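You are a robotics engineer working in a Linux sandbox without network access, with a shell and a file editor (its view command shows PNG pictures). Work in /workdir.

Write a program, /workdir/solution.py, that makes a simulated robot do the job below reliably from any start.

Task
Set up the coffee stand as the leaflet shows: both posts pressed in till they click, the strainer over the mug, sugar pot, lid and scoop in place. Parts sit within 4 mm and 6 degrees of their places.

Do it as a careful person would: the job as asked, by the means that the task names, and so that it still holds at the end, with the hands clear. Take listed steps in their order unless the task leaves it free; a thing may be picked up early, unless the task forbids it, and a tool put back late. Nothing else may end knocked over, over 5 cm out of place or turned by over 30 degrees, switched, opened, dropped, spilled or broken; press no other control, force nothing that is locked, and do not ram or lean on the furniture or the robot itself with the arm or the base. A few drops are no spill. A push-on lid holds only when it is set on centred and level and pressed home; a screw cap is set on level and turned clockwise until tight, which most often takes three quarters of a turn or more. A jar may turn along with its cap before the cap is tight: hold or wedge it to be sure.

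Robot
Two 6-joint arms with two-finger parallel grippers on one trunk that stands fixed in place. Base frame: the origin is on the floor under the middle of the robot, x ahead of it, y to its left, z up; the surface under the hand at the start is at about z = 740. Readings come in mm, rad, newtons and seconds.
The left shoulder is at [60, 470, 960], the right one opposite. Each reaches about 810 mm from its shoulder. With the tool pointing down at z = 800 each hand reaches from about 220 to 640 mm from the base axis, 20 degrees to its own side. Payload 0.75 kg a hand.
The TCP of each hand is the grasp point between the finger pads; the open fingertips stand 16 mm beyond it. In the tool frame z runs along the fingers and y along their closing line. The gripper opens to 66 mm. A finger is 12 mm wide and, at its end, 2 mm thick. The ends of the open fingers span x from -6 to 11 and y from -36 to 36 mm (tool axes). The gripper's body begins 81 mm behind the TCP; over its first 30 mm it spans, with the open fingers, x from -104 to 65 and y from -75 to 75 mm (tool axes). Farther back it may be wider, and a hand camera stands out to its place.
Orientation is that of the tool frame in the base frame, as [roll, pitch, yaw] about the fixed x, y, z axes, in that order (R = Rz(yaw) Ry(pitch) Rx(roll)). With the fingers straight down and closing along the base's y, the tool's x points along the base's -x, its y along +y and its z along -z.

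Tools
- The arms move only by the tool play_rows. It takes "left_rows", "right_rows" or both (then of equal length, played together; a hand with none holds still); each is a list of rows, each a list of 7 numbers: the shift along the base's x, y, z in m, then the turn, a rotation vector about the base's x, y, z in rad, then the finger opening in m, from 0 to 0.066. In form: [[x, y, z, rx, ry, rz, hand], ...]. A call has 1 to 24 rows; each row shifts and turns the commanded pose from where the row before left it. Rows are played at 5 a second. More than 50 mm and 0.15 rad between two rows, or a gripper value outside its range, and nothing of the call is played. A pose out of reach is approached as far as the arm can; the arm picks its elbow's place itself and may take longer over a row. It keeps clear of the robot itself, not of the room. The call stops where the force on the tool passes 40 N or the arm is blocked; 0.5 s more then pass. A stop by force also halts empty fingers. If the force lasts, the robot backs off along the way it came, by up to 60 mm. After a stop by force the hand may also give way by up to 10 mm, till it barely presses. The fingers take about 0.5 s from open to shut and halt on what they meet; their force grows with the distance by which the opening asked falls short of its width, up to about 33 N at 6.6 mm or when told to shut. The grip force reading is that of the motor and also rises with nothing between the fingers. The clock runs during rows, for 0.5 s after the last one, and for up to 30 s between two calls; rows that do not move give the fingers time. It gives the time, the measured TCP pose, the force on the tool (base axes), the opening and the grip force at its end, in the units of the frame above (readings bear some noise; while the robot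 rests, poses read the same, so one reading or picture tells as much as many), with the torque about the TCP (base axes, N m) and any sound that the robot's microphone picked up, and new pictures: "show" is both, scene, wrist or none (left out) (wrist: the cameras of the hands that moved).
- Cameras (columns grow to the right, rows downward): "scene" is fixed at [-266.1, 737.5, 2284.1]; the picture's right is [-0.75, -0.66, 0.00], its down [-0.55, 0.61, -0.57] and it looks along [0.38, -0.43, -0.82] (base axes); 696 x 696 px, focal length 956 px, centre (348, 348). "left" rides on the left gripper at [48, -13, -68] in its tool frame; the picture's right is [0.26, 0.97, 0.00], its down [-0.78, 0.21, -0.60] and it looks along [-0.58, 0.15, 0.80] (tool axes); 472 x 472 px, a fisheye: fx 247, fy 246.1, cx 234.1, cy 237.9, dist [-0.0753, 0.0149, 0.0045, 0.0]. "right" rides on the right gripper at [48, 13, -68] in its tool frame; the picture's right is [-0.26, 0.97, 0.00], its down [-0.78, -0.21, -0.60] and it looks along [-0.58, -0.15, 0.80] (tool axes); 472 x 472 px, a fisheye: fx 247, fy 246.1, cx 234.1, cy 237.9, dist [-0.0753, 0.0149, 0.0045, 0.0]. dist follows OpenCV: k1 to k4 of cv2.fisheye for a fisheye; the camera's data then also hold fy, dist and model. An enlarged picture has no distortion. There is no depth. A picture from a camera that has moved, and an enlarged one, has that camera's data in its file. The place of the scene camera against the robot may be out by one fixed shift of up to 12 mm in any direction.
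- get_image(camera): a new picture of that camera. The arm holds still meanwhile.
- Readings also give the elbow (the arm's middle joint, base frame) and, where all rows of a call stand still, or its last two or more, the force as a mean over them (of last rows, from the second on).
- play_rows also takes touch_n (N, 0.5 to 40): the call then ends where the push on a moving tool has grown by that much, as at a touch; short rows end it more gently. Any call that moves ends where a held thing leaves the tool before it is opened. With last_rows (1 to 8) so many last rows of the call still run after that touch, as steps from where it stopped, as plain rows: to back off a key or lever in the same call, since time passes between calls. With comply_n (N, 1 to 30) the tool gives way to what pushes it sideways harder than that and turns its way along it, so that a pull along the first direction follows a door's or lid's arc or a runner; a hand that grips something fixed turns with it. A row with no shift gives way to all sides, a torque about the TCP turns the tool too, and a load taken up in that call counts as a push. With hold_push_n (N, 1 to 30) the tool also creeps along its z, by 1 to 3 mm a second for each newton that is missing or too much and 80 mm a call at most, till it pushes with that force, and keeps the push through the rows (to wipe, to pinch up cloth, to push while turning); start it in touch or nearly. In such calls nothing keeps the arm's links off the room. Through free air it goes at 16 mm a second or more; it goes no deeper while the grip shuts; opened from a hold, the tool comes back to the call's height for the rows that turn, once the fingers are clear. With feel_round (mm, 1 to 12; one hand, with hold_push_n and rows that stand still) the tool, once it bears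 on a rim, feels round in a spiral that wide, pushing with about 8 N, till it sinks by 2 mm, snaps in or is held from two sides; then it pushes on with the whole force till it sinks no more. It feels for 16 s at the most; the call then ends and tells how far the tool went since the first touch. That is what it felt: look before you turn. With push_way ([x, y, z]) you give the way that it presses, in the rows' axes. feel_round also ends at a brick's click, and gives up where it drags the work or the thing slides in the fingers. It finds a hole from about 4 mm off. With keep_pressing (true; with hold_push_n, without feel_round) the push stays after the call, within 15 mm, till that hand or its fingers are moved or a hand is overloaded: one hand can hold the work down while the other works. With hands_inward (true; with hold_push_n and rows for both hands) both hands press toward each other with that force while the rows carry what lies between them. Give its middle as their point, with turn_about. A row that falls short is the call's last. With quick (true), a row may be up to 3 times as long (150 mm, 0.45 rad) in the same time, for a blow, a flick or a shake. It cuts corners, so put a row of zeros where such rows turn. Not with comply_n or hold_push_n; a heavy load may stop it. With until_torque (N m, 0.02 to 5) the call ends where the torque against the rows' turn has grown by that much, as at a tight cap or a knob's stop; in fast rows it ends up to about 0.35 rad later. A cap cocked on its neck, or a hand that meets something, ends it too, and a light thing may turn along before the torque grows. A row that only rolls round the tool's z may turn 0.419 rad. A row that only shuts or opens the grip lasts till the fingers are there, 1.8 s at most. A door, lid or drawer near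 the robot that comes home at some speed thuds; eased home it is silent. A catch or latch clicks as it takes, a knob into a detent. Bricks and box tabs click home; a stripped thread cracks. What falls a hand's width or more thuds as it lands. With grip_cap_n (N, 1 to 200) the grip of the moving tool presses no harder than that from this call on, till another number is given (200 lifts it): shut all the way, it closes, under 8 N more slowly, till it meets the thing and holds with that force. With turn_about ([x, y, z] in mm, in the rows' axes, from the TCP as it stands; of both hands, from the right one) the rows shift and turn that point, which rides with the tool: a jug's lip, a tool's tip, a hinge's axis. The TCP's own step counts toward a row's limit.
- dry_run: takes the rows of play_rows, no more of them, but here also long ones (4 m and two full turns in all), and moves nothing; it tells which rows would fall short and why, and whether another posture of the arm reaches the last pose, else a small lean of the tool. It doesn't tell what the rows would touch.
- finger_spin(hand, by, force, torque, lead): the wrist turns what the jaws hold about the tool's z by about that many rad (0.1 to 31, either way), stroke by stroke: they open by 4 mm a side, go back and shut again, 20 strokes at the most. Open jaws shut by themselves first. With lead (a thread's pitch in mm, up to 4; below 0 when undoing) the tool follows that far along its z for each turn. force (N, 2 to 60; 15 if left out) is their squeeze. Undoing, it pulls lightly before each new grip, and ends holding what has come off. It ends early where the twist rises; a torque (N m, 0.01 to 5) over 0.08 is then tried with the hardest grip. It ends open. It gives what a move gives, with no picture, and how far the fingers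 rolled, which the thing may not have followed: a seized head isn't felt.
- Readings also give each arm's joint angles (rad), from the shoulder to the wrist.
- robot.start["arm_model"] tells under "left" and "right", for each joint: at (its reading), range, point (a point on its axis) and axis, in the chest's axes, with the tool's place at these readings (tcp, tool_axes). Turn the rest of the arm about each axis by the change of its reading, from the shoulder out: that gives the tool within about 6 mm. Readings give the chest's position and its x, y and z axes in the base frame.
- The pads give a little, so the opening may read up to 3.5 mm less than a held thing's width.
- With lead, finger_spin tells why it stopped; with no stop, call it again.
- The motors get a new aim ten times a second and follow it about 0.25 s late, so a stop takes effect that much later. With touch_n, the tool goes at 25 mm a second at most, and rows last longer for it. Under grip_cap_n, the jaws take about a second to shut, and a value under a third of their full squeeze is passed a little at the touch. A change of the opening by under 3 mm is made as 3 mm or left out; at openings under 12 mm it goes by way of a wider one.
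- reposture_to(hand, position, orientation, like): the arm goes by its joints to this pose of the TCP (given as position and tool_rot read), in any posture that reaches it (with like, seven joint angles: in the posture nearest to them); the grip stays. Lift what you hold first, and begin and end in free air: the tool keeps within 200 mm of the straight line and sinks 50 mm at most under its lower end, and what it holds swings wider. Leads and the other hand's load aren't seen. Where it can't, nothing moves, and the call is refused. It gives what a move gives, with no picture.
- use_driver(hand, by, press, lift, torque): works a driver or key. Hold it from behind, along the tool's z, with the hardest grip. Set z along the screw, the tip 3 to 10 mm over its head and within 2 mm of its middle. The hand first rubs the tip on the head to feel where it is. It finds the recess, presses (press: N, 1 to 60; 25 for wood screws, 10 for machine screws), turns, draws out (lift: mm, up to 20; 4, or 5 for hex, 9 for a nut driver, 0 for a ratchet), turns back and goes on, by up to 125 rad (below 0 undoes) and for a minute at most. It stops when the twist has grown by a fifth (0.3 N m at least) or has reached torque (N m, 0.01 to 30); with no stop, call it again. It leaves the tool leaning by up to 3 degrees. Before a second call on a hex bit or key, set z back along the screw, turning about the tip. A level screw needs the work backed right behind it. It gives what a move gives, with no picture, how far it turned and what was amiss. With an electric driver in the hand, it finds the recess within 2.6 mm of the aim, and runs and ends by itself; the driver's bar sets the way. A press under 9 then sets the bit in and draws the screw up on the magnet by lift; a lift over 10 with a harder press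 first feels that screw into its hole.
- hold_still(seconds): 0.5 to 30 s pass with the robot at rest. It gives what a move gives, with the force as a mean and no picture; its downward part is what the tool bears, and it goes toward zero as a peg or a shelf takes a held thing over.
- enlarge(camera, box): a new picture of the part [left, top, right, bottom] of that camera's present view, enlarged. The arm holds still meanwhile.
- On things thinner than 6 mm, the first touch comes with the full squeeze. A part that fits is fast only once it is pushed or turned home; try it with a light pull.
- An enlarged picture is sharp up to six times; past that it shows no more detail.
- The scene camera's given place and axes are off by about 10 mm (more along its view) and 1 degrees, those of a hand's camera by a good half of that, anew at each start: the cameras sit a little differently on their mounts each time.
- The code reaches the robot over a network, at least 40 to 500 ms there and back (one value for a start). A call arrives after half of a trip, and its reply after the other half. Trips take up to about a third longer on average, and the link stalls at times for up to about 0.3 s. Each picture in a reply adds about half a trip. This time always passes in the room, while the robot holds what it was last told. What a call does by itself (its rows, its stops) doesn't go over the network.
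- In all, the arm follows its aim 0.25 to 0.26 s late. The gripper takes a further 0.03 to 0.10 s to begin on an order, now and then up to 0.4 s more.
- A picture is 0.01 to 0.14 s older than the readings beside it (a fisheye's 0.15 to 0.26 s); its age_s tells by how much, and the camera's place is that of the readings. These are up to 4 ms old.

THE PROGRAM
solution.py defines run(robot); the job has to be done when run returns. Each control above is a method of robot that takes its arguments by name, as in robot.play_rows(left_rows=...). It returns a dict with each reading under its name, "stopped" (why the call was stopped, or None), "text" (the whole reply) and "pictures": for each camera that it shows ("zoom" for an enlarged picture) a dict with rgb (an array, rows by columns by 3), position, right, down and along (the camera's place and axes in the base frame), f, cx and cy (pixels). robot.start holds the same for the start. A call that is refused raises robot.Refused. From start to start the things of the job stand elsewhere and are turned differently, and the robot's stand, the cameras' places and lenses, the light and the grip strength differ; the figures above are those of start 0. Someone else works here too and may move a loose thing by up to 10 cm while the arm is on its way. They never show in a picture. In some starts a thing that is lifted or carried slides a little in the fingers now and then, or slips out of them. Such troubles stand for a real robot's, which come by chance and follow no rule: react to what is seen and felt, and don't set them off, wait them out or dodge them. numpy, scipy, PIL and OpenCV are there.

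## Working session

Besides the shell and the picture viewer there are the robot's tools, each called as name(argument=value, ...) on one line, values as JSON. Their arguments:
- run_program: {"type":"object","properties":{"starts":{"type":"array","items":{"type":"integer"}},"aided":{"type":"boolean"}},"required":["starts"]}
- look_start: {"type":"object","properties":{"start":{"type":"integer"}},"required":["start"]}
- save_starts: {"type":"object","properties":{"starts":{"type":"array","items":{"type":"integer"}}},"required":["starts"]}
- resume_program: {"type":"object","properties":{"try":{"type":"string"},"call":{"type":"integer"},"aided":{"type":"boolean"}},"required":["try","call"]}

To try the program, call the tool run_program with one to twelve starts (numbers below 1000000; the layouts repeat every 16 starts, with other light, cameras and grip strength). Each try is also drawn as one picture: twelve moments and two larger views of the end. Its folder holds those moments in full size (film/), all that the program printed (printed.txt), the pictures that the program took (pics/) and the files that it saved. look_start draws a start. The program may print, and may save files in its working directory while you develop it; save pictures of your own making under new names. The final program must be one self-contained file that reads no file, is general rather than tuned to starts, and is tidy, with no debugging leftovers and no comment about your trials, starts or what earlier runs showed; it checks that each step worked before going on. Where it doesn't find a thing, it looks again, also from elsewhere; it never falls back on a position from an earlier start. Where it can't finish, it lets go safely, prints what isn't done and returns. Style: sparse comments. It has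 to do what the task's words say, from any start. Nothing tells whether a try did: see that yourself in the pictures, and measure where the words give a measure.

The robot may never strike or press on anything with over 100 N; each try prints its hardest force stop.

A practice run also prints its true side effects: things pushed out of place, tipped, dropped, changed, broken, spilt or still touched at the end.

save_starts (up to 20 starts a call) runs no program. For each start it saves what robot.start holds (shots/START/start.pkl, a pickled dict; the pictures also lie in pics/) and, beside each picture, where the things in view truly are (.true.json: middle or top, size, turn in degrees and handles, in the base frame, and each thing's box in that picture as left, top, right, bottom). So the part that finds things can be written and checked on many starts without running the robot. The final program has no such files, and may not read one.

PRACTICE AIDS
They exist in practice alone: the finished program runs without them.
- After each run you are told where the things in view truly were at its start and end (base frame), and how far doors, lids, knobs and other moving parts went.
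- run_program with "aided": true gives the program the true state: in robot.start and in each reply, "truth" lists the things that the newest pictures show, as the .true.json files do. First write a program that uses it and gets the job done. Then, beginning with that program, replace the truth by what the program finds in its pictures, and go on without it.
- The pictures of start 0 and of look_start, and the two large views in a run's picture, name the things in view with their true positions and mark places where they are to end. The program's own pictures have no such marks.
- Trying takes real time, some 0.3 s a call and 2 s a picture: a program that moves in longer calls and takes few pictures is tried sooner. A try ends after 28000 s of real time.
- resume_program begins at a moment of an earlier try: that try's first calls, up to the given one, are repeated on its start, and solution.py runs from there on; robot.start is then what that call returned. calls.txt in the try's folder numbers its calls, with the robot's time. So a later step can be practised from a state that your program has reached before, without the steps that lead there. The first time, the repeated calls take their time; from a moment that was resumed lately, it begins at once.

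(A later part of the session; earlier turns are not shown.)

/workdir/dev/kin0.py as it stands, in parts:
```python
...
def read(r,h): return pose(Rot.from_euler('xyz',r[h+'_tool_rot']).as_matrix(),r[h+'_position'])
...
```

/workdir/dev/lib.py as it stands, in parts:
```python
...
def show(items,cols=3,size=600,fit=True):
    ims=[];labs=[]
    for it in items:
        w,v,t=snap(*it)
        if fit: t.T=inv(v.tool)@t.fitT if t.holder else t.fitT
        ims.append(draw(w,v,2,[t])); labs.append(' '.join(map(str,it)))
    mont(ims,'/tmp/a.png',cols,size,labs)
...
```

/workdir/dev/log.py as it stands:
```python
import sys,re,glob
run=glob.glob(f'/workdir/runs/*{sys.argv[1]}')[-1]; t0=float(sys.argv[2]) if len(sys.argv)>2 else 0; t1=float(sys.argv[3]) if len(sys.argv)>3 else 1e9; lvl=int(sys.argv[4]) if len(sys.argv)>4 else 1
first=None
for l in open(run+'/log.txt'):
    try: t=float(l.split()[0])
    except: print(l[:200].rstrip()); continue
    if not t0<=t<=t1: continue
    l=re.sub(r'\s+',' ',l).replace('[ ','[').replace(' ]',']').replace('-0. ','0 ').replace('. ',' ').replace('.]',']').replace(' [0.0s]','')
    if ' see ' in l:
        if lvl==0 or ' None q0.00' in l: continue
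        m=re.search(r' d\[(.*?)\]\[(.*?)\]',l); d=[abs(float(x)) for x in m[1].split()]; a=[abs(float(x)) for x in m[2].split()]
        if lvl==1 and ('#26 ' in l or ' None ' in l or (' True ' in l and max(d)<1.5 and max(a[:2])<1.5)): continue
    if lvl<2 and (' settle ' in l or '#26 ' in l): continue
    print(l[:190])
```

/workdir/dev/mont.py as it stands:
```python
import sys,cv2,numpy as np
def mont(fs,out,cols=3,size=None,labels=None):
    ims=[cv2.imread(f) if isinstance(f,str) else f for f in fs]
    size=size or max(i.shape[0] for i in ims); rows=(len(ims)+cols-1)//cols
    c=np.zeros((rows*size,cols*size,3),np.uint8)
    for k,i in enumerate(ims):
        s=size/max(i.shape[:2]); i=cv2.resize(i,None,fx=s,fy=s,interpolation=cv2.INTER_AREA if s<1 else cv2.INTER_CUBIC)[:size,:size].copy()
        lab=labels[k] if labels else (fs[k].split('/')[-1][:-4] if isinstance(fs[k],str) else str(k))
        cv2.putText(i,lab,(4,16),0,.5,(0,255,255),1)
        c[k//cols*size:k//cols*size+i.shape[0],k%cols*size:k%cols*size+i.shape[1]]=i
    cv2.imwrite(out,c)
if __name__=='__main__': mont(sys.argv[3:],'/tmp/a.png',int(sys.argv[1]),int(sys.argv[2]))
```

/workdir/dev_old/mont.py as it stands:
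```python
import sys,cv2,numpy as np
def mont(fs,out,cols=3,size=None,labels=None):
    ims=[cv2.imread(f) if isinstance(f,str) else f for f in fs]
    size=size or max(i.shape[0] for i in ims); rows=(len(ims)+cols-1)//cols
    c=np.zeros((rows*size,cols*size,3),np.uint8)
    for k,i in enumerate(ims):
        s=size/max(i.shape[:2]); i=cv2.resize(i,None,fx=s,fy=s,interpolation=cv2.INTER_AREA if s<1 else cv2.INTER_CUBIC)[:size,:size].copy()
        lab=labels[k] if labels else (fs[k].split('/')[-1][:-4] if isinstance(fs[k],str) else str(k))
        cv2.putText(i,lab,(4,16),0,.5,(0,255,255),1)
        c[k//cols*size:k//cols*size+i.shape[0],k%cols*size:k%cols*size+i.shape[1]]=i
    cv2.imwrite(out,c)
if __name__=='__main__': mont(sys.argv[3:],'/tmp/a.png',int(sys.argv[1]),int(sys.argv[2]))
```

```bash
cd /workdir; cat src/d_view.py; grep -l "left the tool" runs/*/log.txt | xargs grep -c "left the tool" | tr '\n' ' '; ls runs | wc -l
```

```text
# ---------------------------------------------------------------- pictures

PAINT_TONES = np.array([[0, -0.21, 0.08], [-0.5, 0.42, -0.35], [-0.1, 0.17, -0.42], [-0.7, 1.1, -0.05], [0, 0, -0.04],
                        [-1.6, -0.04, 0], [-1.1, -0.25, 0.45], [-1.5, 0.3, -0.25], [-0.2, -0.17, 0.08], [-0.4, 0.08, -0.12]])


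def step_up(x, lo, hi):
    return np.clip((x - lo) / (hi - lo), 0, 1)


def tones(rgb):
    """Log brightness, log red/green and log blue/green."""
    log = np.log(rgb + 8)
    return np.stack([np.log((rgb.mean(-1) + 8) / 170), log[..., 0] - log[..., 1], log[..., 2] - log[..., 1]], -1)


def paint_scores(rgb):
    """How well each colour suits each paint, from 0 to 1."""
    L, a, b = np.moveaxis(tones(rgb), -1, 0)
    warm = a - b
    yellow = step_up(-b - 0.25 * a, -0.02, 0.1)
    S = np.empty(L.shape + (10,), np.float32)
    S[..., TABLE] = step_up(-warm, -0.06, 0.08) * step_up(-b, -0.5, -0.35) * step_up(L, -1.7, -1.2)
    S[..., WOOD] = step_up(a, 0.03, 0.2) * np.maximum(yellow, step_up(-a, -0.4, -0.25)) * step_up(a + 0.55 * b, 0.0, 0.08)
    S[..., PINE] = step_up(-b, 0.05, 0.2) * step_up(a, -0.05, 0.04) * step_up(-a - 0.55 * b, -0.08, 0.02)
    S[..., RED] = step_up(a, 0.1, 0.5) * (1 - yellow * step_up(-a, -1.1, -0.8))
    S[..., WHITE] = step_up(warm, -0.26, -0.12) * step_up(-warm, -0.4, -0.25) * step_up(L, -1.2, -0.8)
    S[..., BLACK] = step_up(-np.abs(warm), -0.45, -0.25) * step_up(-L, 0.55, 1.0)
    S[..., NAVY] = step_up(b, 0.17, 0.3) * step_up(-L, 0.2, 0.5)
    S[..., HOLE] = step_up(-L, 0.5, 1.0)
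    S[..., STEEL] = 0.5
    S[..., SHADE] = step_up(warm, -0.2, -0.08) * step_up(-warm, -0.6, -0.4)
    return S


class View:
    """An enlarged picture from a hand camera, whose pose (x right, y down, z ahead) follows the calibration."""

    def __init__(self, picture, arm):
        self.arm, self.q, self.opening = arm, arm.q.copy(), arm.opening
        self.f, self.centre = picture["f"], np.array([picture["cx"], picture["cy"]])
        self.raw = picture["rgb"]
        self.size = len(self.raw)
        self.develop()
        self.locate()

    def develop(self):
        self.rgb = cv2.GaussianBlur(self.raw.astype(np.float32), (0, 0), 0.7) * np.float32(self.arm.white)
        self.S = paint_scores(self.rgb)

    def locate(self):
        self.tool = self.arm.tool_at(self.q)
        self.T = self.tool @ self.arm.camera

    @property
    def eye(self):
        return self.T[:3, 3]

    def project(self, P):
        C = (P - self.eye) @ self.T[:3, :3]
        return self.centre + self.f * C[..., :2] / np.maximum(C[..., 2:], 1.0)

    def rays(self, uv):
        uv = (np.asarray(uv, float) - self.centre) / self.f
        return unit(np.c_[uv, np.ones(len(uv))]) @ self.T[:3, :3].T

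    def on_plane(self, uv, z):
        D = self.rays(uv)
        return self.eye + D * ((z - self.eye[2]) / np.minimum(D[:, 2], -0.05))[:, None]

    def inside(self, uv, margin=2):
        return ((uv > margin) & (uv < self.size - margin)).all(-1)

    def sample(self, uv):
        uv = (uv - 0.5).astype(np.float32)
        return cv2.remap(self.rgb, uv[..., 0], uv[..., 1], cv2.INTER_LINEAR, borderMode=cv2.BORDER_REPLICATE)

    def score(self, uv, paint):
        ij = np.clip(uv.astype(int), 0, self.size - 1)
        return self.S[ij[..., 1], ij[..., 0], paint]


class Outline:
    """The edges of a body that a view should show, with the paint on either side of each."""

    def __init__(self, view, parts, T, others=(), pixels=6.0, margin=2):
        self.view = view
        local_eye = apply(inv(T), view.eye)
        gap = np.min([norm(local_eye - apply(p.at, p.mid)) for p in parts])
        L, W = edge_points(parts, local_eye, float(np.clip(pixels * gap / view.f, 0.8, 8)))
        P = apply(T, L)
        uv = view.project(P)
        along = view.project(P + 0.1 * W @ T[:3, :3].T) - uv
        keep = view.inside(uv, margin) & ((P - view.eye) @ view.T[:3, 2] > 10)
        self.id = np.flatnonzero(keep)
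        L, P, uv, n = L[keep], P[keep], uv[keep], unit(along[keep])[:, ::-1] * [1, -1]
        depth = np.linalg.norm(P - view.eye, axis=1)
        off = n * np.clip(0.3 * view.f / depth, 0.4, 1.2)[:, None]
        hits = cast([(parts, T)] + list(others), view.eye, view.rays(np.vstack([uv - off, uv + off])))
        t, paint, normal, owner = (h.reshape(2, len(P), *h.shape[1:]) for h in hits)
        t = np.minimum(t, 1e4)
        seen = ((owner == 0) & (np.abs(t - depth) < 4)).any(0) & (t > depth - 4).all(0)
        seen &= ~((owner > 0) & (t < depth - 1)).any(0)
        crease = np.abs((normal[0] * normal[1]).sum(1)) < 0.9
        jump = np.abs(t[0] - t[1]) > 4
        differ = paint[0] != paint[1]
        keep = seen & (differ | crease | jump)
        self.id, self.L, self.uv, self.n, self.paint = self.id[keep], L[keep], uv[keep], n[keep], paint[:, keep]
        self.own = owner[:, keep] == 0
        self.outward = self.own[0] * 1.0 - self.own[1]
        self.bold = differ[keep]
        self.weight = np.where(differ, 1.0, np.where(jump, 0.45, 0.25))[keep]

    def __len__(self):
        return len(self.L)

    def search(self, reach):
        """The three likeliest edges across each point: their offsets in pixels and their strengths."""
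        s = np.arange(-reach - 3, reach + 4.0)
        uv = self.uv[:, None] + self.n[:, None] * s[:, None]
        side = self.n[:, None, ::-1] * [1.3, -1.3]
        F = (self.view.sample(uv) + self.view.sample(uv + side) + self.view.sample(uv - side)) / 3
        G = F[:, 4:-2] - F[:, 2:-4]
        grey = G.mean(2)
        grad = np.sqrt(0.5 * grey ** 2 + 1.5 * ((G - grey[..., None]) ** 2).sum(2))
        change = tones(F[:, 5:-1]) - tones(F[:, 1:-5])
        expected = PAINT_TONES[self.paint[1]] - PAINT_TONES[self.paint[0]]
        cue = expected * np.where(np.isin(self.paint, (BLACK, HOLE, NAVY)).any(0)[:, None], 1, [0.1, 1, 1])
        agree = (change * unit(cue)[:, None]).sum(2)
        gate = np.where(self.bold[:, None], 0.1 + 0.9 * step_up(agree, -0.04, 0.08), 1)
        S = paint_scores(F)
        k = np.arange(len(self))
        first, second = S[k, :, self.paint[0]], S[k, :, self.paint[1]]
        for own, suits in zip(self.own, (np.maximum(first[:, :-6], first[:, 1:-5]),
                                         np.maximum(second[:, 6:], second[:, 5:-1]))):
            gate = gate * np.where(own[:, None], 0.4 + 0.6 * suits, 0.6 + 0.4 * suits)
        mid, before, after = grad[:, 1:-1], grad[:, :-2], grad[:, 2:]
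        peak = (mid >= before) & (mid > after) & self.view.inside(uv[:, 4:-4], 1)
        sharp = mid / (F[:, 4:-4].mean(2) + 30)
        power = peak * gate[:, 1:-1] * sharp ** 2 / (sharp ** 2 + 0.04 ** 2) * (0.6 + 0.4 * step_up(sharp, 0, 0.25))
        where = s[4:-4] + 0.5 * (before - after) / np.minimum(before - 2 * mid + after, -1e-6)
        best = np.argsort(-power, axis=1)[:, :3]
        self.found, self.power = where[k[:, None], best], power[k[:, None], best]

    def match(self, T, sigma, swell=0.0):
        """Distance from each point of the body at T to its likeliest edge, and the trust in that edge."""
        now = ((self.view.project(apply(T, self.L)) - self.uv) * self.n).sum(1) + swell * self.outward
        miss = self.found - now[:, None]
        trust = self.power / (1 + (miss / sigma) ** 2) ** 2
        k = np.arange(len(self)), trust.argmax(1)
        return miss[k], trust[k] * self.weight

    def slopes(self, T):
        P = apply(T, self.L)
        C = (P - self.view.eye) @ self.view.T[:3, :3]
        g = np.c_[self.n, -(self.n * C[:, :2]).sum(1) / C[:, 2]] * self.view.f / C[:, 2:] @ self.view.T[:3, :3].T
        return np.c_[g, np.cross(P - T[:3, 3], g), self.outward]

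    def overlap(self, shifts, gap):
        """For each shift in the picture, how well the paints on both sides of the edges agree."""
        k = np.flatnonzero(self.bold)
        k = k[::len(k) // 150 + 1]
        if len(k) < 5:
            return np.zeros(len(shifts))
        total = 0
        for i, sign in ((0, -1), (1, 1)):
            uv = self.uv[k] + shifts[:, None]
            here = self.view.score(uv + sign * gap * self.n[k], self.paint[i, k])
            there = self.view.score(uv - sign * gap * self.n[k], self.paint[i, k])
            counts = np.where(self.own[i, k], 1.0, 0.4) * self.view.inside(uv)
            total = total + ((here - 0.6 * there) * counts).mean(1)
        return total / 1.4


class Fit:
    """A pose with its covariance; quality is the share of the outline found, cover the outline's length."""

    def __init__(self, T, cov=None, quality=0.0, cover=0.0):
        self.T, self.cov, self.quality, self.cover = T, cov, quality, cover


def slide(view, parts, T, others, reach, margin=2):
    """Moves the body across the picture, by up to reach mm, to where its colours agree best."""
    outline = Outline(view, parts, T, others, margin=margin)
    if len(outline) < 8:
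        return T, 0.0
    middle = apply(T, outline.L.mean(0))
    depth = (middle - view.eye) @ view.T[:3, 2]
    span = reach * view.f / depth
    best = np.zeros(2)
    for stride, count in ((max(span / 12, 1.5), 12), (max(span / 36, 1.0), 3)):
        grid = np.arange(-count, count + 1) * stride
        shifts = best + np.stack(np.meshgrid(grid, grid), -1).reshape(-1, 2)
        shifts = shifts[np.linalg.norm(shifts, axis=1) < span * 1.1 + 2]
        scores = outline.overlap(shifts, max(2.0, 0.8 * stride)) - 0.03 * (shifts ** 2).sum(1) / span ** 2
        best = shifts[scores.argmax()]
    ray = view.rays([view.project(middle) + best])[0]
    return shifted(T, view.eye + ray * norm(middle - view.eye) - middle), scores.max()


def refine(view, parts, T, prior, cov, others, reaches=(12, 7, 4)):
    """The pose whose outline lies best on the view's edges; the prior with its covariance holds it back.

    Light makes outlines swell or shrink by a pixel or so. That is fitted too, lest it be taken for nearness."""
    stiff, swell = block_diag(np.linalg.inv(cov), 1 / 0.7 ** 2), 0.0
    for reach in reaches:
        outline = Outline(view, parts, T, others)
        if len(outline) < 6:
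            return Fit(T)
        outline.search(reach)
        for sigma in np.geomspace(reach * 0.7, max(1.0, reach * 0.25), 6):
            miss, trust = outline.match(T, sigma, swell)
            J = outline.slopes(T)
            trust = trust * min(1.0, 150 / len(outline)) / (0.6 * sigma) ** 2
            info = stiff + J.T @ (J * trust[:, None])
            step = np.linalg.solve(info, stiff @ np.r_[between(T, prior), -swell] + J.T @ (miss * trust))
            T, swell = nudged(T, step[:6]), float(np.clip(swell + step[6], -1.5, 1.5))
    miss, trust = outline.match(T, 2.0, swell)
    weight = outline.weight ** 2
    found = np.minimum(trust / outline.weight / 0.45, 1) * (np.abs(miss) < 2)
    return Fit(T, np.linalg.inv(info)[:6, :6], found @ weight / weight.sum(), weight.sum())
runs/011_start9/log.txt:2 runs/012_start27/log.txt:1 runs/014_start12/log.txt:2 58
```

```bash
cd /workdir; python3 dev/log.py 015_start6 610 665 2 | cut -c1-170 | tail -32; echo; python3 dev/log.py 015_start7 996 1037 2 | cut -c1-170 | grep -v " True .*\(mug\|pot\|lid\)"| tail -22;  python3 dev/log.py 015_start7 1150 1165 2 | cut -c1-170 | tail -22
```

```text
 643.5 #305 SETBACK the scoop is not where it was 
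 649.0 #307 see base p307 True q0.98 c101 d[0.1 -1 1][-0.4 0 0.1] err[0.4 -1 0.1] true[543.0, 32.0, 752.0] yaw28/28 tilt0/0 
 649.0 #307 see block p307 True q0.85 c64 d[-0.2 -0.2 -0.1][0 0 -0] err[0.4 -0.6 -0] true[583.0, 256.0, 751.0] yaw-93/87 tilt0/0 
 649.0 #307 see rest p307 True q0.78 c49 d[1.7 0.1 -0.5][0 0 -0.2] err[-0.8 0.2 -0] true[441.0, 327.0, 746.0] yaw-73/108 tilt0/0 
 649.0 #307 see mug p307 False q0.40 c67 d[0 0 0][0 0 0] err[0.1 -0.7 0] true[518.0, 6.0, 786.0] yaw28/27 tilt0/0 
 649.0 #307 see lid p307 True q0.86 c39 d[-0.2 0.3 -0.3][0.1 0.1 0] err[0.8 -0.9 -0.5] true[620.0, 55.0, 811.0] yaw-78/48 tilt0/0 
 649.0 #307 see post_a p307 True q0.98 c26 d[-0.2 0.3 0][0 0.1 0] err[0.2 -0.3 -0.1] true[586.0, 316.0, 827.0] yaw-93/87 tilt0/0 
 649.0 #307 see post_b p307 None q0.93 c9 d[0 0 0][0 0 0] err[-0.2 -0.4 -0.3] true[583.0, 256.0, 827.0] yaw-93/87 tilt0/0 
 649.0 #307 see yoke p307 True q0.84 c102 d[2.5 -7.2 -1.6][2 1.9 -6.7] err[-0.7 1.1 -2.3] true[438.0, 268.0, 755.0] yaw27/28 tilt7/6 
 649.0 #307 seated scoop [0.03] 
 649.0 #307 find scoop 0.00 upNone of 2 [0.6s] 
 649.0 #307 find scoop 0.00 upNone of 0 
 649.0 #307 find scoop 0.00 upNone of 4 [0.8s] 
 654.7 #309 see block p309 True q0.81 c56 d[0.4 -1 0.9][-0.1 -0.1 0] err[-0.2 -0.3 0.1] true[583.0, 256.0, 751.0] yaw-93/87 tilt0/0 
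 654.7 #309 see post_a p309 True q0.93 c31 d[0.1 -0.2 -0][0.1 0.1 -0] err[0.3 -0.5 0.1] true[586.0, 316.0, 827.0] yaw-93/87 tilt0/0 
 654.7 #309 see post_b p309 True q0.90 c24 d[0.1 -0.1 0.1][-0.1 0.1 -0] err[-0.1 -0.4 -0.1] true[583.0, 256.0, 827.0] yaw-93/87 tilt0/0 
 654.7 #309 seated scoop [0.24] 
 654.7 #309 find scoop 0.00 upNone of 2 [0.1s] 
 654.7 #309 find scoop 0.00 upNone of 0 
 654.7 #309 find scoop 0.00 upNone of 4 [0.1s] 
 664.6 #313 see base p313 True q0.95 c96 d[-0.1 0.8 0.2][-0.1 -0.1 -0.2] err[0.2 -0.6 -0] true[543.0, 32.0, 752.0] yaw28/28 tilt0/0 
 664.6 #313 see block p313 True q0.97 c45 d[0 -0.2 -0.4][0 0.1 0] err[-0.2 -0.4 -0.1] true[583.0, 256.0, 751.0] yaw-93/87 tilt0/0 
 664.6 #313 see rest p313 True q0.94 c28 d[1.3 -0.4 -0.7][0 0 -0] err[-0.1 0.2 -0.1] true[441.0, 327.0, 746.0] yaw-73/108 tilt0/0 
 664.6 #313 see mug p313 False q0.46 c131 d[0 0 0][0 0 0] err[-0.1 0.3 -0] true[518.0, 6.0, 786.0] yaw28/27 tilt0/0 
 664.6 #313 see lid p313 True q0.96 c31 d[0 0.1 -0.1][0 0 0] err[0.6 -0.1 -0.5] true[620.0, 55.0, 811.0] yaw-78/48 tilt0/0 
 664.6 #313 see post_b p313 True q0.95 c46 d[-0.2 0.3 -0.2][0 -0.1 0] err[-0.4 0.1 -0.5] true[583.0, 256.0, 827.0] yaw-93/87 tilt0/0 
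 664.6 #313 see yoke p313 True q0.87 c65 d[0.4 0 0.1][0.8 -0.1 -0.2] err[-0.1 1.2 -2.3] true[438.0, 268.0, 755.0] yaw27/27 tilt7/7 
 664.6 #313 see strainer p313 True q0.99 c41 d[0.1 0.3 0][0 0.1 0.1] err[-0.2 -1.3 0.1] true[589.0, -179.0, 796.0] yaw-18/-18 tilt0/0 
 664.6 #313 seated scoop [0.31] 
 664.6 #313 find scoop 0.00 upNone of 2 [0.3s] 
 664.6 #313 find scoop 0.00 upNone of 0 
 664.6 #313 find scoop 0.00 upNone of 4 [0.4s] 

 996.0 #514 see post_b p514 None q0.66 c11 d[0 0 0][0 0 0] err[2.2 2.5 -0.2] true[541.0, 54.0, 829.0] yaw172/158 tilt0/0 
 996.0 #514 see yoke p514 True q0.91 c127 d[-0.4 0.1 0.2][-0.8 0.5 0.1] err[3.3 2.8 -1.1] true[487.0, 76.0, 900.0] yaw-23/-23 tilt0/0 
 996.0 #514 ===== yoke 
 996.0 #514 route: out of patience 0 
 996.0 #514 PLAN strainer right cost5.7 w11.4 gc0.0 lean41>41 to yoke[490.3 78.8 904.9] [1.2s] 
1007.3 #518 see block p518 True q0.68 c64 d[1.9 0.1 1.7][0.1 0 -0.2] 
1007.3 #518 see rest p518 True q0.95 c39 d[-0.4 -0.3 -0.5][0.1 0 0.1] 
1007.3 #518 see post_b p518 True q0.98 c32 d[-0.7 0.4 0.7][-0.1 0.2 -0] err[1.9 2.9 -0.1] true[541.0, 54.0, 829.0] yaw172/158 tilt0/0 
1007.3 #519 see strainer p519 True q0.73 c332 d[-2.2 1.7 0.9][0 0 0.1] err[3.2 5.6 0.5] true[664.0, -197.0, 796.0] yaw-20/-20 tilt0/0 
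1010.5 #521 see strainer p521 True q0.67 c226 d[0.1 0.1 0.4][-0.2 0 -0.2] err[3.2 5.6 0.4] true[664.0, -197.0, 796.0] yaw-20/-20 tilt0/0 
1022.8 #527 settle [-0.7 0.4 -1.1][0.5 0.2 -0.2] f[9.8 2 -1.9] 
1027.0 #529 see strainer p529 False q0.48 c155 d[0 0 -0.3][0.2 -0.1 -0] err[3.2 5.7 0] true[664.0, -197.0, 796.0] yaw-20/-20 tilt0/0 
1027.0 #530 find strainer 0.00 upNone of 1 [0.1s] 
1027.0 #530 find strainer 0.00 upNone of 0 
1029.6 #531 grip 27.4 -> 27.3 f[-9 -2.3 1.7] 
1032.1 #532 SETBACK the strainer is not where it was 
1036.6 #534 seated strainer [] 
1036.6 #534 see strainer p534 True q0.98 c86 d[-0.5 -0.1 0.8][0.2 0.1 0] err[3 4.4 -0.1] true[664.0, -197.0, 796.0] yaw-20/-20 tilt0/0 
1036.6 #534 find strainer 1.65 up[0 0 1] of 1 [0.4s] 
1036.6 #534 DROP found strainer (array([667., -192., 796]), array([0., -0., 1]), None) [([664.0, -197.0, 796.0], 0)] 
1036.6 #534 route: out of patience 0 
1036.6 #534 PLAN strainer right cost5.6 w11.4 gc0.0 lean41>41 to yoke[490.1 78.8 905] [0.1s] 
1152.3 #596 see strainer* p596 False q0.07 c102 d[0 0 0][0 0 0] err[-5.7 -1.4 -6.3] true[472.0, 71.0, 883.0] yaw-68/-68 tilt12/1 
1152.3 #596 see strainer* p596 False q0.32 c103 d[0 0 0][0 0 0] err[-5.7 -1.4 -6.3] true[472.0, 71.0, 883.0] yaw-68/-68 tilt12/1 
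1152.3 #596 see strainer* p596 False q0.42 c99 d[0 0 0][0 0 0] err[-5.7 -1.4 -6.3] true[472.0, 71.0, 883.0] yaw-68/-68 tilt12/1 
1152.3 #596 see base p596 True q1.00 c33 d[-0.2 -0.5 -0.7][-0.1 0.2 -0.1] err[3.3 2.5 -0.5] true[455.0, 90.0, 752.0] yaw157/158 tilt0/0 
1152.3 #596 see yoke p596 True q0.64 c109 d[1.3 0.2 1.2][6.7 -2.2 -0.6] err[3.8 3.6 -1] true[488.0, 76.0, 901.0] yaw-23/-23 tilt8/7 
1152.3 #596 seen [-2.9 0.1 -5.4 -6.8 2.6 0.3] 
1157.2 #597 grip 27.4 -> 27.3 f[-2 -4.6 -0.7] 
1160.3 #599 see base p599 True q1.00 c74 d[-0.4 0 -0.2][-0.1 0 -0.1] err[3.1 2.6 -0.5] true[455.0, 90.0, 752.0] yaw157/158 tilt0/0 
1160.3 #599 see yoke p599 False q0.40 c174 d[0 0 0][0 0 0] err[3.4 2.9 -0] true[488.0, 77.0, 900.0] yaw-23/-23 tilt0/7 
1160.3 #599 see strainer p599 False q0.31 c214 d[1.2 0 5.3][6.8 -2.7 -0] err[0.3 4 -2.8] true[468.0, 69.0, 883.0] yaw-69/-68 tilt0/7 
1160.3 #599 SETBACK the strainer is not where it was 
1164.2 #601 see base p601 True q0.95 c79 d[-0.2 1.3 1.3][0.2 -0.2 -0.1] err[3 2.8 0.1] true[455.0, 90.0, 752.0] yaw157/158 tilt0/0 
1164.2 #601 see rest p601 True q0.99 c54 d[1.2 -0.4 0.5][0 0 0] err[0.4 2 0.1] true[468.0, 302.0, 746.0] yaw-88/93 tilt0/0 
1164.2 #601 see mug p601 True q0.51 c55 d[-0.1 0 0.2][0.1 0.2 -0.2] err[4 3 -0.3] true[429.0, -163.0, 768.0] yaw-144/-120 tilt0/179 
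1164.2 #601 see lid p601 True q0.83 c34 d[0.3 0.3 0.1][0 0 -0] err[2.2 2 -0.7] true[387.0, 138.0, 811.0] yaw-53/38 tilt0/0 
1164.2 #601 see scoop p601 True q0.94 c28 d[-0.1 0.2 -0.1][0.1 0.1 -0.1] err[1.8 1.9 -0.3] true[363.0, 90.0, 800.0] yaw158/159 tilt0/0 
1164.2 #601 see post_a p601 True q0.77 c29 d[-0.2 -0.2 -0.2][0 -0.1 -0] err[2.1 2.4 0.1] true[434.0, 99.0, 829.0] yaw-117/158 tilt0/0 
1164.2 #601 see post_b p601 True q0.77 c26 d[-0.1 -0.4 -0.2][0.2 0 -0] err[1.4 3.5 0.4] true[541.0, 54.0, 829.0] yaw172/158 tilt0/0 
1164.2 #601 see yoke p601 True q0.63 c86 d[0.3 -0.1 -1.7][-5.8 1.8 0.5] err[3 3.6 -1.1] true[488.0, 77.0, 900.0] yaw-23/-23 tilt0/1 
1164.2 #601 seated strainer [0.79, 0.66] 
1164.2 #601 DROP found strainer (array([468., 72., 880]), array([-0., 0., 1]), 'yoke') [([468.0, 69.0, 883.0], 0)] 
1164.2 #601 PLAN strainer left cost1.3 w11.4 gc0.0 lean36>35 to yoke[491 80.5 904.9] 
```

```bash
cd /workdir; python3 dev/log.py 015_start6 555 643.6 2 | cut -c1-170 | grep -E "scoop|entry|down|stair|seen|grip| at |SET" | tail -42; cat dev/lib.py
```

```text
 556.6 #259 see scoop p259 True q0.94 c100 d[3.5 -13 1.1][-0.1 0.1 8.3] err[0.5 -0.2 1.2] true[508.0, 362.0, 746.0] yaw133/-47 tilt90/90 
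 560.3 #261 see scoop p261 True q0.84 c99 d[-0.4 -0.8 0.3][0 0 -0] err[0.1 -0.5 0.6] true[508.0, 362.0, 746.0] yaw133/-47 tilt90/90 
 577.2 #269 see scoop p269 True q0.80 c151 d[-0.2 0 0.6][0.1 0 -0] err[-0.2 -0.6 0.7] true[508.0, 362.0, 746.0] yaw133/-47 tilt90/90 
 587.7 #274 at [-0.8 -0.1 1] [-5.2 1.8 1.9] 
 589.6 #275 grip 0 -> 10.4 f[-4.4 1.8 2.4] 
 592.0 #277 see scoop* p277 True q0.72 c116 d[-0.7 1.4 0.2][1.1 1.6 0.6] err[-0.2 -0.6 0.9] true[511.0, 362.0, 774.0] yaw134/-47 tilt90/90 
 592.0 #277 PLAN scoop left cost6.0 w12 gc0.0 lean23>70 to block[576.4 194.9 747.9] [2.6s] 
 605.5 #280 see scoop* p280 True q0.87 c97 d[0 0 0][0.3 -0.6 0] err[-2.3 -3.2 -3.1] true[583.0, 199.0, 858.0] yaw-46/132 tilt3/2 
 605.5 #281 see scoop* p281 True q0.90 c71 d[-0.1 0 0][0.1 -0.1 -0.3] err[-1.9 -2.9 -1.1] true[583.0, 199.0, 858.0] yaw-46/132 tilt3/1 
 612.8 #285 see scoop* p285 True q0.87 c50 d[-0.1 -0.1 0][0 -0.1 -0.2] err[-2.5 -2.4 -0.1] true[583.0, 198.0, 824.0] yaw-47/131 tilt3/2 
 615.4 #286 stair 4.8 [-0.1 -0.9] 
 617.1 #287 stair 1.3 [0.7 0.2] 
 617.1 #288 see scoop* p288 True q0.88 c54 d[-0.1 0 -0][0 0 -0.2] err[-3.2 -2.4 0.6] true[583.0, 196.0, 814.0] yaw-47/130 tilt4/3 
 619.7 #289 entry 0.1 [1.8 -0.1] [-5.5 4.8 5.4] 
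 623.9 #292 see scoop* p292 True q0.89 c49 d[-0.1 0 0][0 0 -0.1] err[-2.7 -3.4 0] true[578.0, 198.0, 823.0] yaw-47/130 tilt2/0 
 626.4 #293 stair 5.9 [0.3 -0.6] 
 628.1 #294 stair 4.6 [0.4 -0.3] 
 628.1 #295 see scoop* p295 True q0.89 c53 d[0 0 -0][0 0 -0.1] err[-3.2 -2.7 1] true[582.0, 197.0, 817.0] yaw-47/130 tilt2/0 
 630.9 #296 entry -6.7 [-0.6 0.2] [-4.8 5.1 3.3] 
 633.0 #297 down -2.1 [-4.9 6 3.7] 
 634.2 #299 see scoop* p299 True q0.81 c40 d[0 0 0][0 0 -0.1] err[-3 -3.4 0.8] true[581.0, 198.0, 797.0] yaw-46/131 tilt2/0 
 634.2 #299 seen [-1.5 -0.5 -1.8 0.2 0 -0.4] 
 636.4 #300 grip 22 -> 22.4 f[1.6 -1.9 -1.2] 
 639.1 #302 see scoop p302 True q0.79 c78 d[-0.4 -0.4 2.3][0.1 -0.5 0.3] err[2.5 0.2 3] true[575.0, 194.0, 797.0] yaw-47/132 tilt6/1 
 639.1 #302 PLAN scoop left cost1.0 w30 gc0.3 lean36>35 to base[601.1 103.2 748.2] [0.1s] 
 643.5 #305 see scoop p305 False q0.14 c69 d[0 0 0][0 0 0] err[2.6 0.4 3.4] true[575.0, 194.0, 797.0] yaw-47/131 tilt6/1 
 643.5 #305 SETBACK the scoop is not where it was 
import sys,json,glob,pickle,time,os
for f in sorted(glob.glob('/workdir/src/[a-z]_*.py')): exec(compile(open(f).read(),f,'exec'))
sys.path.insert(0,'/workdir/dev')
from mont import mont
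np.set_printoptions(suppress=True,linewidth=200,precision=2)
NAMES={'stand base':'base','coffee scoop':'scoop','enamel mug':'mug','sugar pot':'pot','sugar pot lid':'lid','ring yoke':'yoke','flannel strainer':'strainer','turned post':'post','strainer beaker':'beaker','yoke rest':'rest','peg block':'block'}
def note(*a): pass
def truths(s):
    th={}
    for f in glob.glob(f'/workdir/shots/{s%16}/pics/*.true.json'):
        for t in json.load(open(f))['things']: th[(t['name'],round(t['centre'][1]))]=t
    return list(th.values())
def compare(w,tr):
    o=[]
    for t in w.things:
        n=t.name.split('_')[0]
        if t.T is None: o.append(f'{t.name}:MISSING'); continue
        c=[x for x in tr if NAMES.get(x['name'])==n]
        if not c: continue
        m=apply(t.pose,{'mug':(0,-10,28),'strainer':(0,-24,-24)}.get(n,t.kind.mid)); x=min(c,key=lambda x:norm(m-x['centre'])); e=m-x['centre']
        yaw=yaw_of(t.pose) if n!='scoop' else math.atan2(t.pose[1,0],t.pose[0,0])
        f=2 if n=='scoop' else t.kind.fold; ey=wrap((yaw-x['yaw']*DEG)*f)/f/DEG if f else 0
        o.append(f'{t.name[:6]} {norm(e[:2]):.1f}'+(f'z{e[2]:.0f}' if abs(e[2])>1.5 else '')+(f'@{ey:.0f}' if abs(ey)>1.5 else '')+('!!' if norm(e)>5 or abs(ey)>6 else ''))
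    return ' '.join(o)
def draw(w,v,k=2,things=None):
    v.locate(); im=cv2.resize(v.raw[:,:,::-1],None,fx=k,fy=k,interpolation=cv2.INTER_CUBIC); op=round(v.opening,1)
    items=[(t.kind.shape,v.tool@t.T if t.holder else t.T,w.scenery(v,t)) for t in (things or w.known()) if not t.holder or t.holder is v.arm]+[(fingers(op,0,30),v.tool,[(fingers(op,30),v.tool)]+w.scenery(v)[1:])]
    for parts,T,oth in items:
        o=Outline(v,parts,T,oth)
        if len(o)<2: continue
        o.search(4); m,t=o.match(T,2)
        for u,mm,tt,ww in zip(o.uv,m,t,o.weight):
            cv2.circle(im,tuple(int(a) for a in (u*k-.5)*16),18,(0,255,0) if abs(mm)<1.5 and tt/ww>.25 else ((0,0,255) if ww>.9 else (0,200,255)),-1,cv2.LINE_AA,4)
    return im
def mkarms(s=0):
    class R: start=pickle.load(open(f'/workdir/shots/{s%16}/start.pkl','rb'))
    return [Arm(R,h) for h in ('left','right')]
def mkview(arms,rec):
    side,tag,q,op,f,c,raw=rec; a=arms[side=='right']; a.q,a.opening=q,op; v=View(dict(f=f,cx=c[0],cy=c[1],rgb=raw),a); v.tag=tag; return v
def truth_world(s):
    arms=mkarms(s); w=World(arms); tr={}
    for t in truths(s): tr.setdefault(NAMES.get(t['name']),[]).append(t)
    def P(t,z=740): return flat_pose(*t['centre'][:2],z,t['yaw']*DEG)
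    def at(th,T,mid,c): w.put(th,shifted(T,(np.array(c)-apply(T,mid))*[1,1,0]))
    for n in ('base','pot','lid','rest'):
        if n in tr: w.put(getattr(w,n),P(tr[n][0]))
    t=tr['mug'][0]; at(w.mug,P(t),(0,-10,28),t['centre'])
    t=tr['strainer'][0]; at(w.strainer,P(t,820),(0,-24,-24),t['centre']); w.put(w.beaker,flat_pose(*w.strainer.T[:2,3],740))
    t=tr['yoke'][0]; w.put(w.yoke,P(t,t['centre'][2]-6))
    t=tr['scoop'][0]; at(w.scoop,P(t,0)@SCOOP.rests[0],SCOOP.mid,t['centre'])
    a,b=sorted(tr['post'],key=lambda t:t['centre'][1]); w.put(w.post_a,P(a,748)); w.put(w.post_b,P(b,748))
    d=np.subtract(b['centre'],a['centre']); w.put(w.block,flat_pose(*a['centre'][:2],740,math.atan2(d[1],d[0])))
    w.put(w.leaflet,flat_pose(875,60,740))
    return w
def survey_file(s): return pickle.load(open(f'/workdir/runs/00{8+(s>7)}_start{s}/views.pkl','rb'))
def seen_world(s):
    w=World(mkarms(s)); T=survey_file(s)[1]
    for t in w.things: w.put(t,T[t.name])
    if w.scoop.T[2,1]<0: w.scoop.T=w.scoop.T@pose(rot_z(PI))
    w.post_a.depth=w.post_b.depth=14; w.strainer.depth=60
    return w
def topview(w,k=.55,extra=()):
    im=np.full((int(640*k),int(1150*k),3),235,np.uint8); f=lambda P:np.c_[(600-P[:,1])*k,(830-P[:,0])*k].astype(int)
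    for a in w.arms:
        for r in (590,690): cv2.circle(im,tuple(f(a.shoulder[None])[0].tolist()),int(r*k),(200,200,200),1)
    col=dict(base=(60,100,170),leaflet=(150,150,150),block=(90,190,210),beaker=(120,120,120),rest=(90,190,210),mug=(170,60,20),pot=(0,0,200),lid=(0,0,120),scoop=(0,150,0),post_a=(0,0,0),post_b=(0,0,0),yoke=(30,70,140),strainer=(160,0,160))
    for t in w.known():
        P=t.cloud
        if t.name=='base': P=P[(P[:,2]<760)|(np.abs(t.kind.cloud[:,1]+56)<1)]; P=P[P[:,2]>745]
        for u in f(P): cv2.circle(im,tuple(u.tolist()),0,col[t.name])
    for P in extra:
        for u in f(P): cv2.circle(im,tuple(u.tolist()),1,(255,0,0))
    return im
def dbg(run): return pickle.load(open(glob.glob(f'/workdir/runs/*{run}')[-1]+'/dbg.pkl','rb'))
def aims(run):
    S=dbg(run); arms=dict(zip(('left','right'),mkarms())); C={}; out=[]; last={}; bias={}
    for i,(n,k,r,p) in enumerate(S['replies']):
        if n=='reposture_to': C[k['hand']]=pose(Rotation.from_euler('xyz',k['orientation']).as_matrix(),k['position']); arms[k['hand']].note(r); last[k['hand']]=(arms[k['hand']].inverse(C[k['hand']]),arms[k['hand']].q)
        if n!='play_rows': continue
        for side,a in arms.items():
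            if side+'_rows' in k and C.get(side) is not None:
                for row in k[side+'_rows']: C[side]=nudged(C[side],np.r_[np.array(row[:3])*1000,row[3:6]])
                a.note(r)
                if r['stopped']: C[side]=a.read
                elif 'hold_push_n' in k: C[side]=None; continue
                nxt=S['replies'][i+1] if i+1<len(S['replies']) else [0]; cam=nxt[0]=='enlarge' and nxt[1]['camera']==side
                if cam: bias[side]=between(a.read,camera_of(nxt[3]['zoom'])@inv(CAMERAS[side]))
                a.q=a.inverse(nudged(a.read,bias.get(side,np.zeros(6))))
                aim=a.inverse(C[side]); out.append(dict(i=i+1,side=side,aim=aim,q=a.q,aim0=last[side][0],q0=last[side][1],rows=len(k[side+'_rows']),stopped=r['stopped'],cam=cam,force=a.force,t=r['clock'],arm=a)); last[side]=(aim,a.q)
    return out
def snap(run,call,name=None,k=0):
    run=glob.glob(f'/workdir/runs/*{run}')[-1]; S=_cache.setdefault(run,None) or _cache.__setitem__(run,pickle.load(open(run+'/dbg.pkl','rb'))) or _cache[run]
    s=[s for s in S['snaps'] if s[0]==call and name in (None,s[1])][k]; call,name,side,q,op,f,c,st,fit,r=s
    arms=mkarms(); w=World(arms); w.P=st['P'].astype(float)
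    for a,x in zip(arms,st['arms']): a.offsets,a.camera,a.white,a.q,a.opening,a.grip=x
    for t in w.things:
        t.T,t.rest,h,sup,t.seat,t.depth=st['things'][t.name]; t.holder=h and arms[h=='right']; t.support=sup and getattr(w,sup)
        if h: t.holder.held=t
    a=arms[side=='right']; keep=a.q,a.opening; a.q,a.opening=q,op
    v=View(dict(f=f,cx=c[0],cy=c[1],rgb=cv2.imread(sorted(glob.glob(f'{run}/pics/*_zoom.png'),key=lambda f:int(f.split('/')[-1].split('_')[0]))[sum(x[0]=='enlarge' for x in S['replies'][:call])-1])[:,:,::-1].copy()),a); a.q,a.opening=keep
    t=getattr(w,name); t.fitT=fit
    return w,v,t
_cache={}

def show(items,cols=3,size=600,fit=True):
    ims=[];labs=[]
    for it in items:
        w,v,t=snap(*it)
        if fit: t.T=inv(v.tool)@t.fitT if t.holder else t.fitT
        ims.append(draw(w,v,2,[t])); labs.append(' '.join(map(str,it)))
    mont(ims,'/tmp/a.png',cols,size,labs)
def loose(w,v,t,T=None,shape=None,sig=(4,4,4,.1,.1,.1),n=6):
    v.locate(); T=t.fitT if T is None else T; S=np.diag(np.square(sig)); oth=w.scenery(v,t); rng=np.random.default_rng(0)
    return max((refine(v,shape or t.kind.shape,shifted(T,rng.normal(size=3)*1.5*(k>0)),T,S,oth,(20,12,7,4)) for k in range(n)),key=lambda f:f.quality)
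```

```bash
cd /workdir; export OMP_NUM_THREADS=1 OPENBLAS_NUM_THREADS=1; cat > /tmp/s.py <<'E'
exec(open('/workdir/dev/lib.py').read())
show([('015_start6',302,'scoop'),('015_start6',305,'scoop'),('015_start6',313,'block'),('015_start7',521,'strainer'),('015_start7',529,'strainer'),('015_start7',596,'strainer')],3,500)
E
python3 /tmp/s.py; python3 dev/log.py 015_start7 1093 1153 2 | cut -c1-170 | grep -E "strainer|entry|down|stair|seen|grip| at |SET|press" | tail -32
```

```text
1093.2 #563 find strainer 1.65 up[0 0 1] of 1 [0.7s] 
1093.2 #563 DROP found strainer (array([667., -191., 796]), array([0., -0., 1]), None) [([664.0, -197.0, 796.0], 0)] 
1093.2 #563 PLAN strainer right cost5.7 w11.4 gc0.0 lean41>41 to yoke[490.3 79.1 905.2] [0.2s] 
1099.0 #566 see strainer p566 True q0.89 c228 d[0.9 0.4 -0.1][0 0 -0.1] err[3.7 5.7 -0] true[664.0, -197.0, 796.0] yaw-20/-20 tilt0/0 
1102.4 #568 see strainer p568 True q0.66 c341 d[-0.1 0.1 0.6][-0.1 0.2 -0.1] err[3.7 5.9 0.3] true[664.0, -197.0, 796.0] yaw-20/-20 tilt0/0 
1106.0 #570 see strainer p570 True q0.52 c201 d[0.1 -0.9 -0][0 0 -0.1] err[3.8 5.5 0.1] true[664.0, -197.0, 796.0] yaw-20/-20 tilt0/0 
1109.0 #571 at [0.6 1.1 0.2] [-10.1 -2.5 1.7] 
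1110.9 #572 grip 0 -> 10.3 f[-11.1 -2 1.4] 
1114.5 #574 see strainer* p574 False q0.33 c199 d[0 0 0][0 0 0] err[3.8 4.5 -0.9] true[665.0, -196.0, 871.0] yaw-19/-20 tilt0/0 
1114.5 #574 see strainer* p574 False q0.33 c199 d[0 0 0][0 0 0] err[3.8 4.5 -0.9] true[665.0, -196.0, 871.0] yaw-19/-20 tilt0/0 
1114.5 #574 see strainer* p574 False q0.33 c199 d[0 0 0][0 0 0] err[3.8 4.5 -0.9] true[665.0, -196.0, 871.0] yaw-19/-20 tilt0/0 
1114.5 #574 PLAN strainer right cost5.0 w11.4 gc0.0 lean41>41 to yoke[490.4 79.2 905.2] [0.3s] 
1120.7 #576 see strainer* p576 True q0.82 c76 d[-4 -0.4 -0.7][-0.6 1 0.8] err[-1.5 2.4 -0.9] true[466.0, 66.0, 986.0] yaw-67/-67 tilt1/1 
1120.7 #577 see strainer* p577 True q0.56 c176 d[-0.3 0.1 0][-0.1 -0.1 -0] err[-0.9 1.5 0.7] true[466.0, 66.0, 986.0] yaw-67/-67 tilt1/1 
1124.8 #579 see strainer* p579 True q0.56 c156 d[0 0 -0][0 0.1 0.1] err[-0.9 1 0.7] true[469.0, 69.0, 948.0] yaw-68/-68 tilt1/0 
1128.0 #581 see strainer* p581 True q0.69 c101 d[0 0 -0.1][0 0.1 0] err[-1.7 1.5 0.4] true[470.0, 69.0, 910.0] yaw-68/-68 tilt2/0 
1130.8 #582 stair 5.2 [0.4 0.2] 
1132.5 #583 stair 2.9 [0.8 -0.2] 
1132.5 #584 see strainer* p584 True q0.69 c90 d[0.1 0 0][0 0 0] err[-1.4 1.3 0.5] true[470.0, 69.0, 904.0] yaw-68/-68 tilt1/0 
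1135.3 #585 entry -1.2 [0.2 1.5] [-0.7 -1.5 1.6] 
1137.6 #587 see strainer* p587 True q0.67 c98 d[0 0 -0.1][0 0.1 0] err[-1.8 1.5 0.5] true[469.0, 71.0, 909.0] yaw-68/-67 tilt2/0 
1140.4 #588 stair 3.1 [0.5 -2.6] 
1142.1 #589 stair 6.2 [2 0.2] 
1142.1 #590 see strainer* p590 True q0.69 c91 d[0 0 -0][0 0 0] err[-2.1 1.4 0.7] true[472.0, 70.0, 907.0] yaw-68/-68 tilt2/0 
1144.8 #591 stair 1.7 [-1 1.4] 
1146.9 #592 entry -4.1 [-0.7 1] [-0.8 -1.1 1.5] 
1149.4 #593 down 3.0 [-0.8 1.3 4.1] 
1151.3 #594 pressed -4.5 [-0.1 0.3 7.1] 
1152.3 #596 see strainer* p596 False q0.07 c102 d[0 0 0][0 0 0] err[-5.7 -1.4 -6.3] true[472.0, 71.0, 883.0] yaw-68/-68 tilt12/1 
1152.3 #596 see strainer* p596 False q0.32 c103 d[0 0 0][0 0 0] err[-5.7 -1.4 -6.3] true[472.0, 71.0, 883.0] yaw-68/-68 tilt12/1 
1152.3 #596 see strainer* p596 False q0.42 c99 d[0 0 0][0 0 0] err[-5.7 -1.4 -6.3] true[472.0, 71.0, 883.0] yaw-68/-68 tilt12/1 
1152.3 #596 seen [-2.9 0.1 -5.4 -6.8 2.6 0.3] 
```

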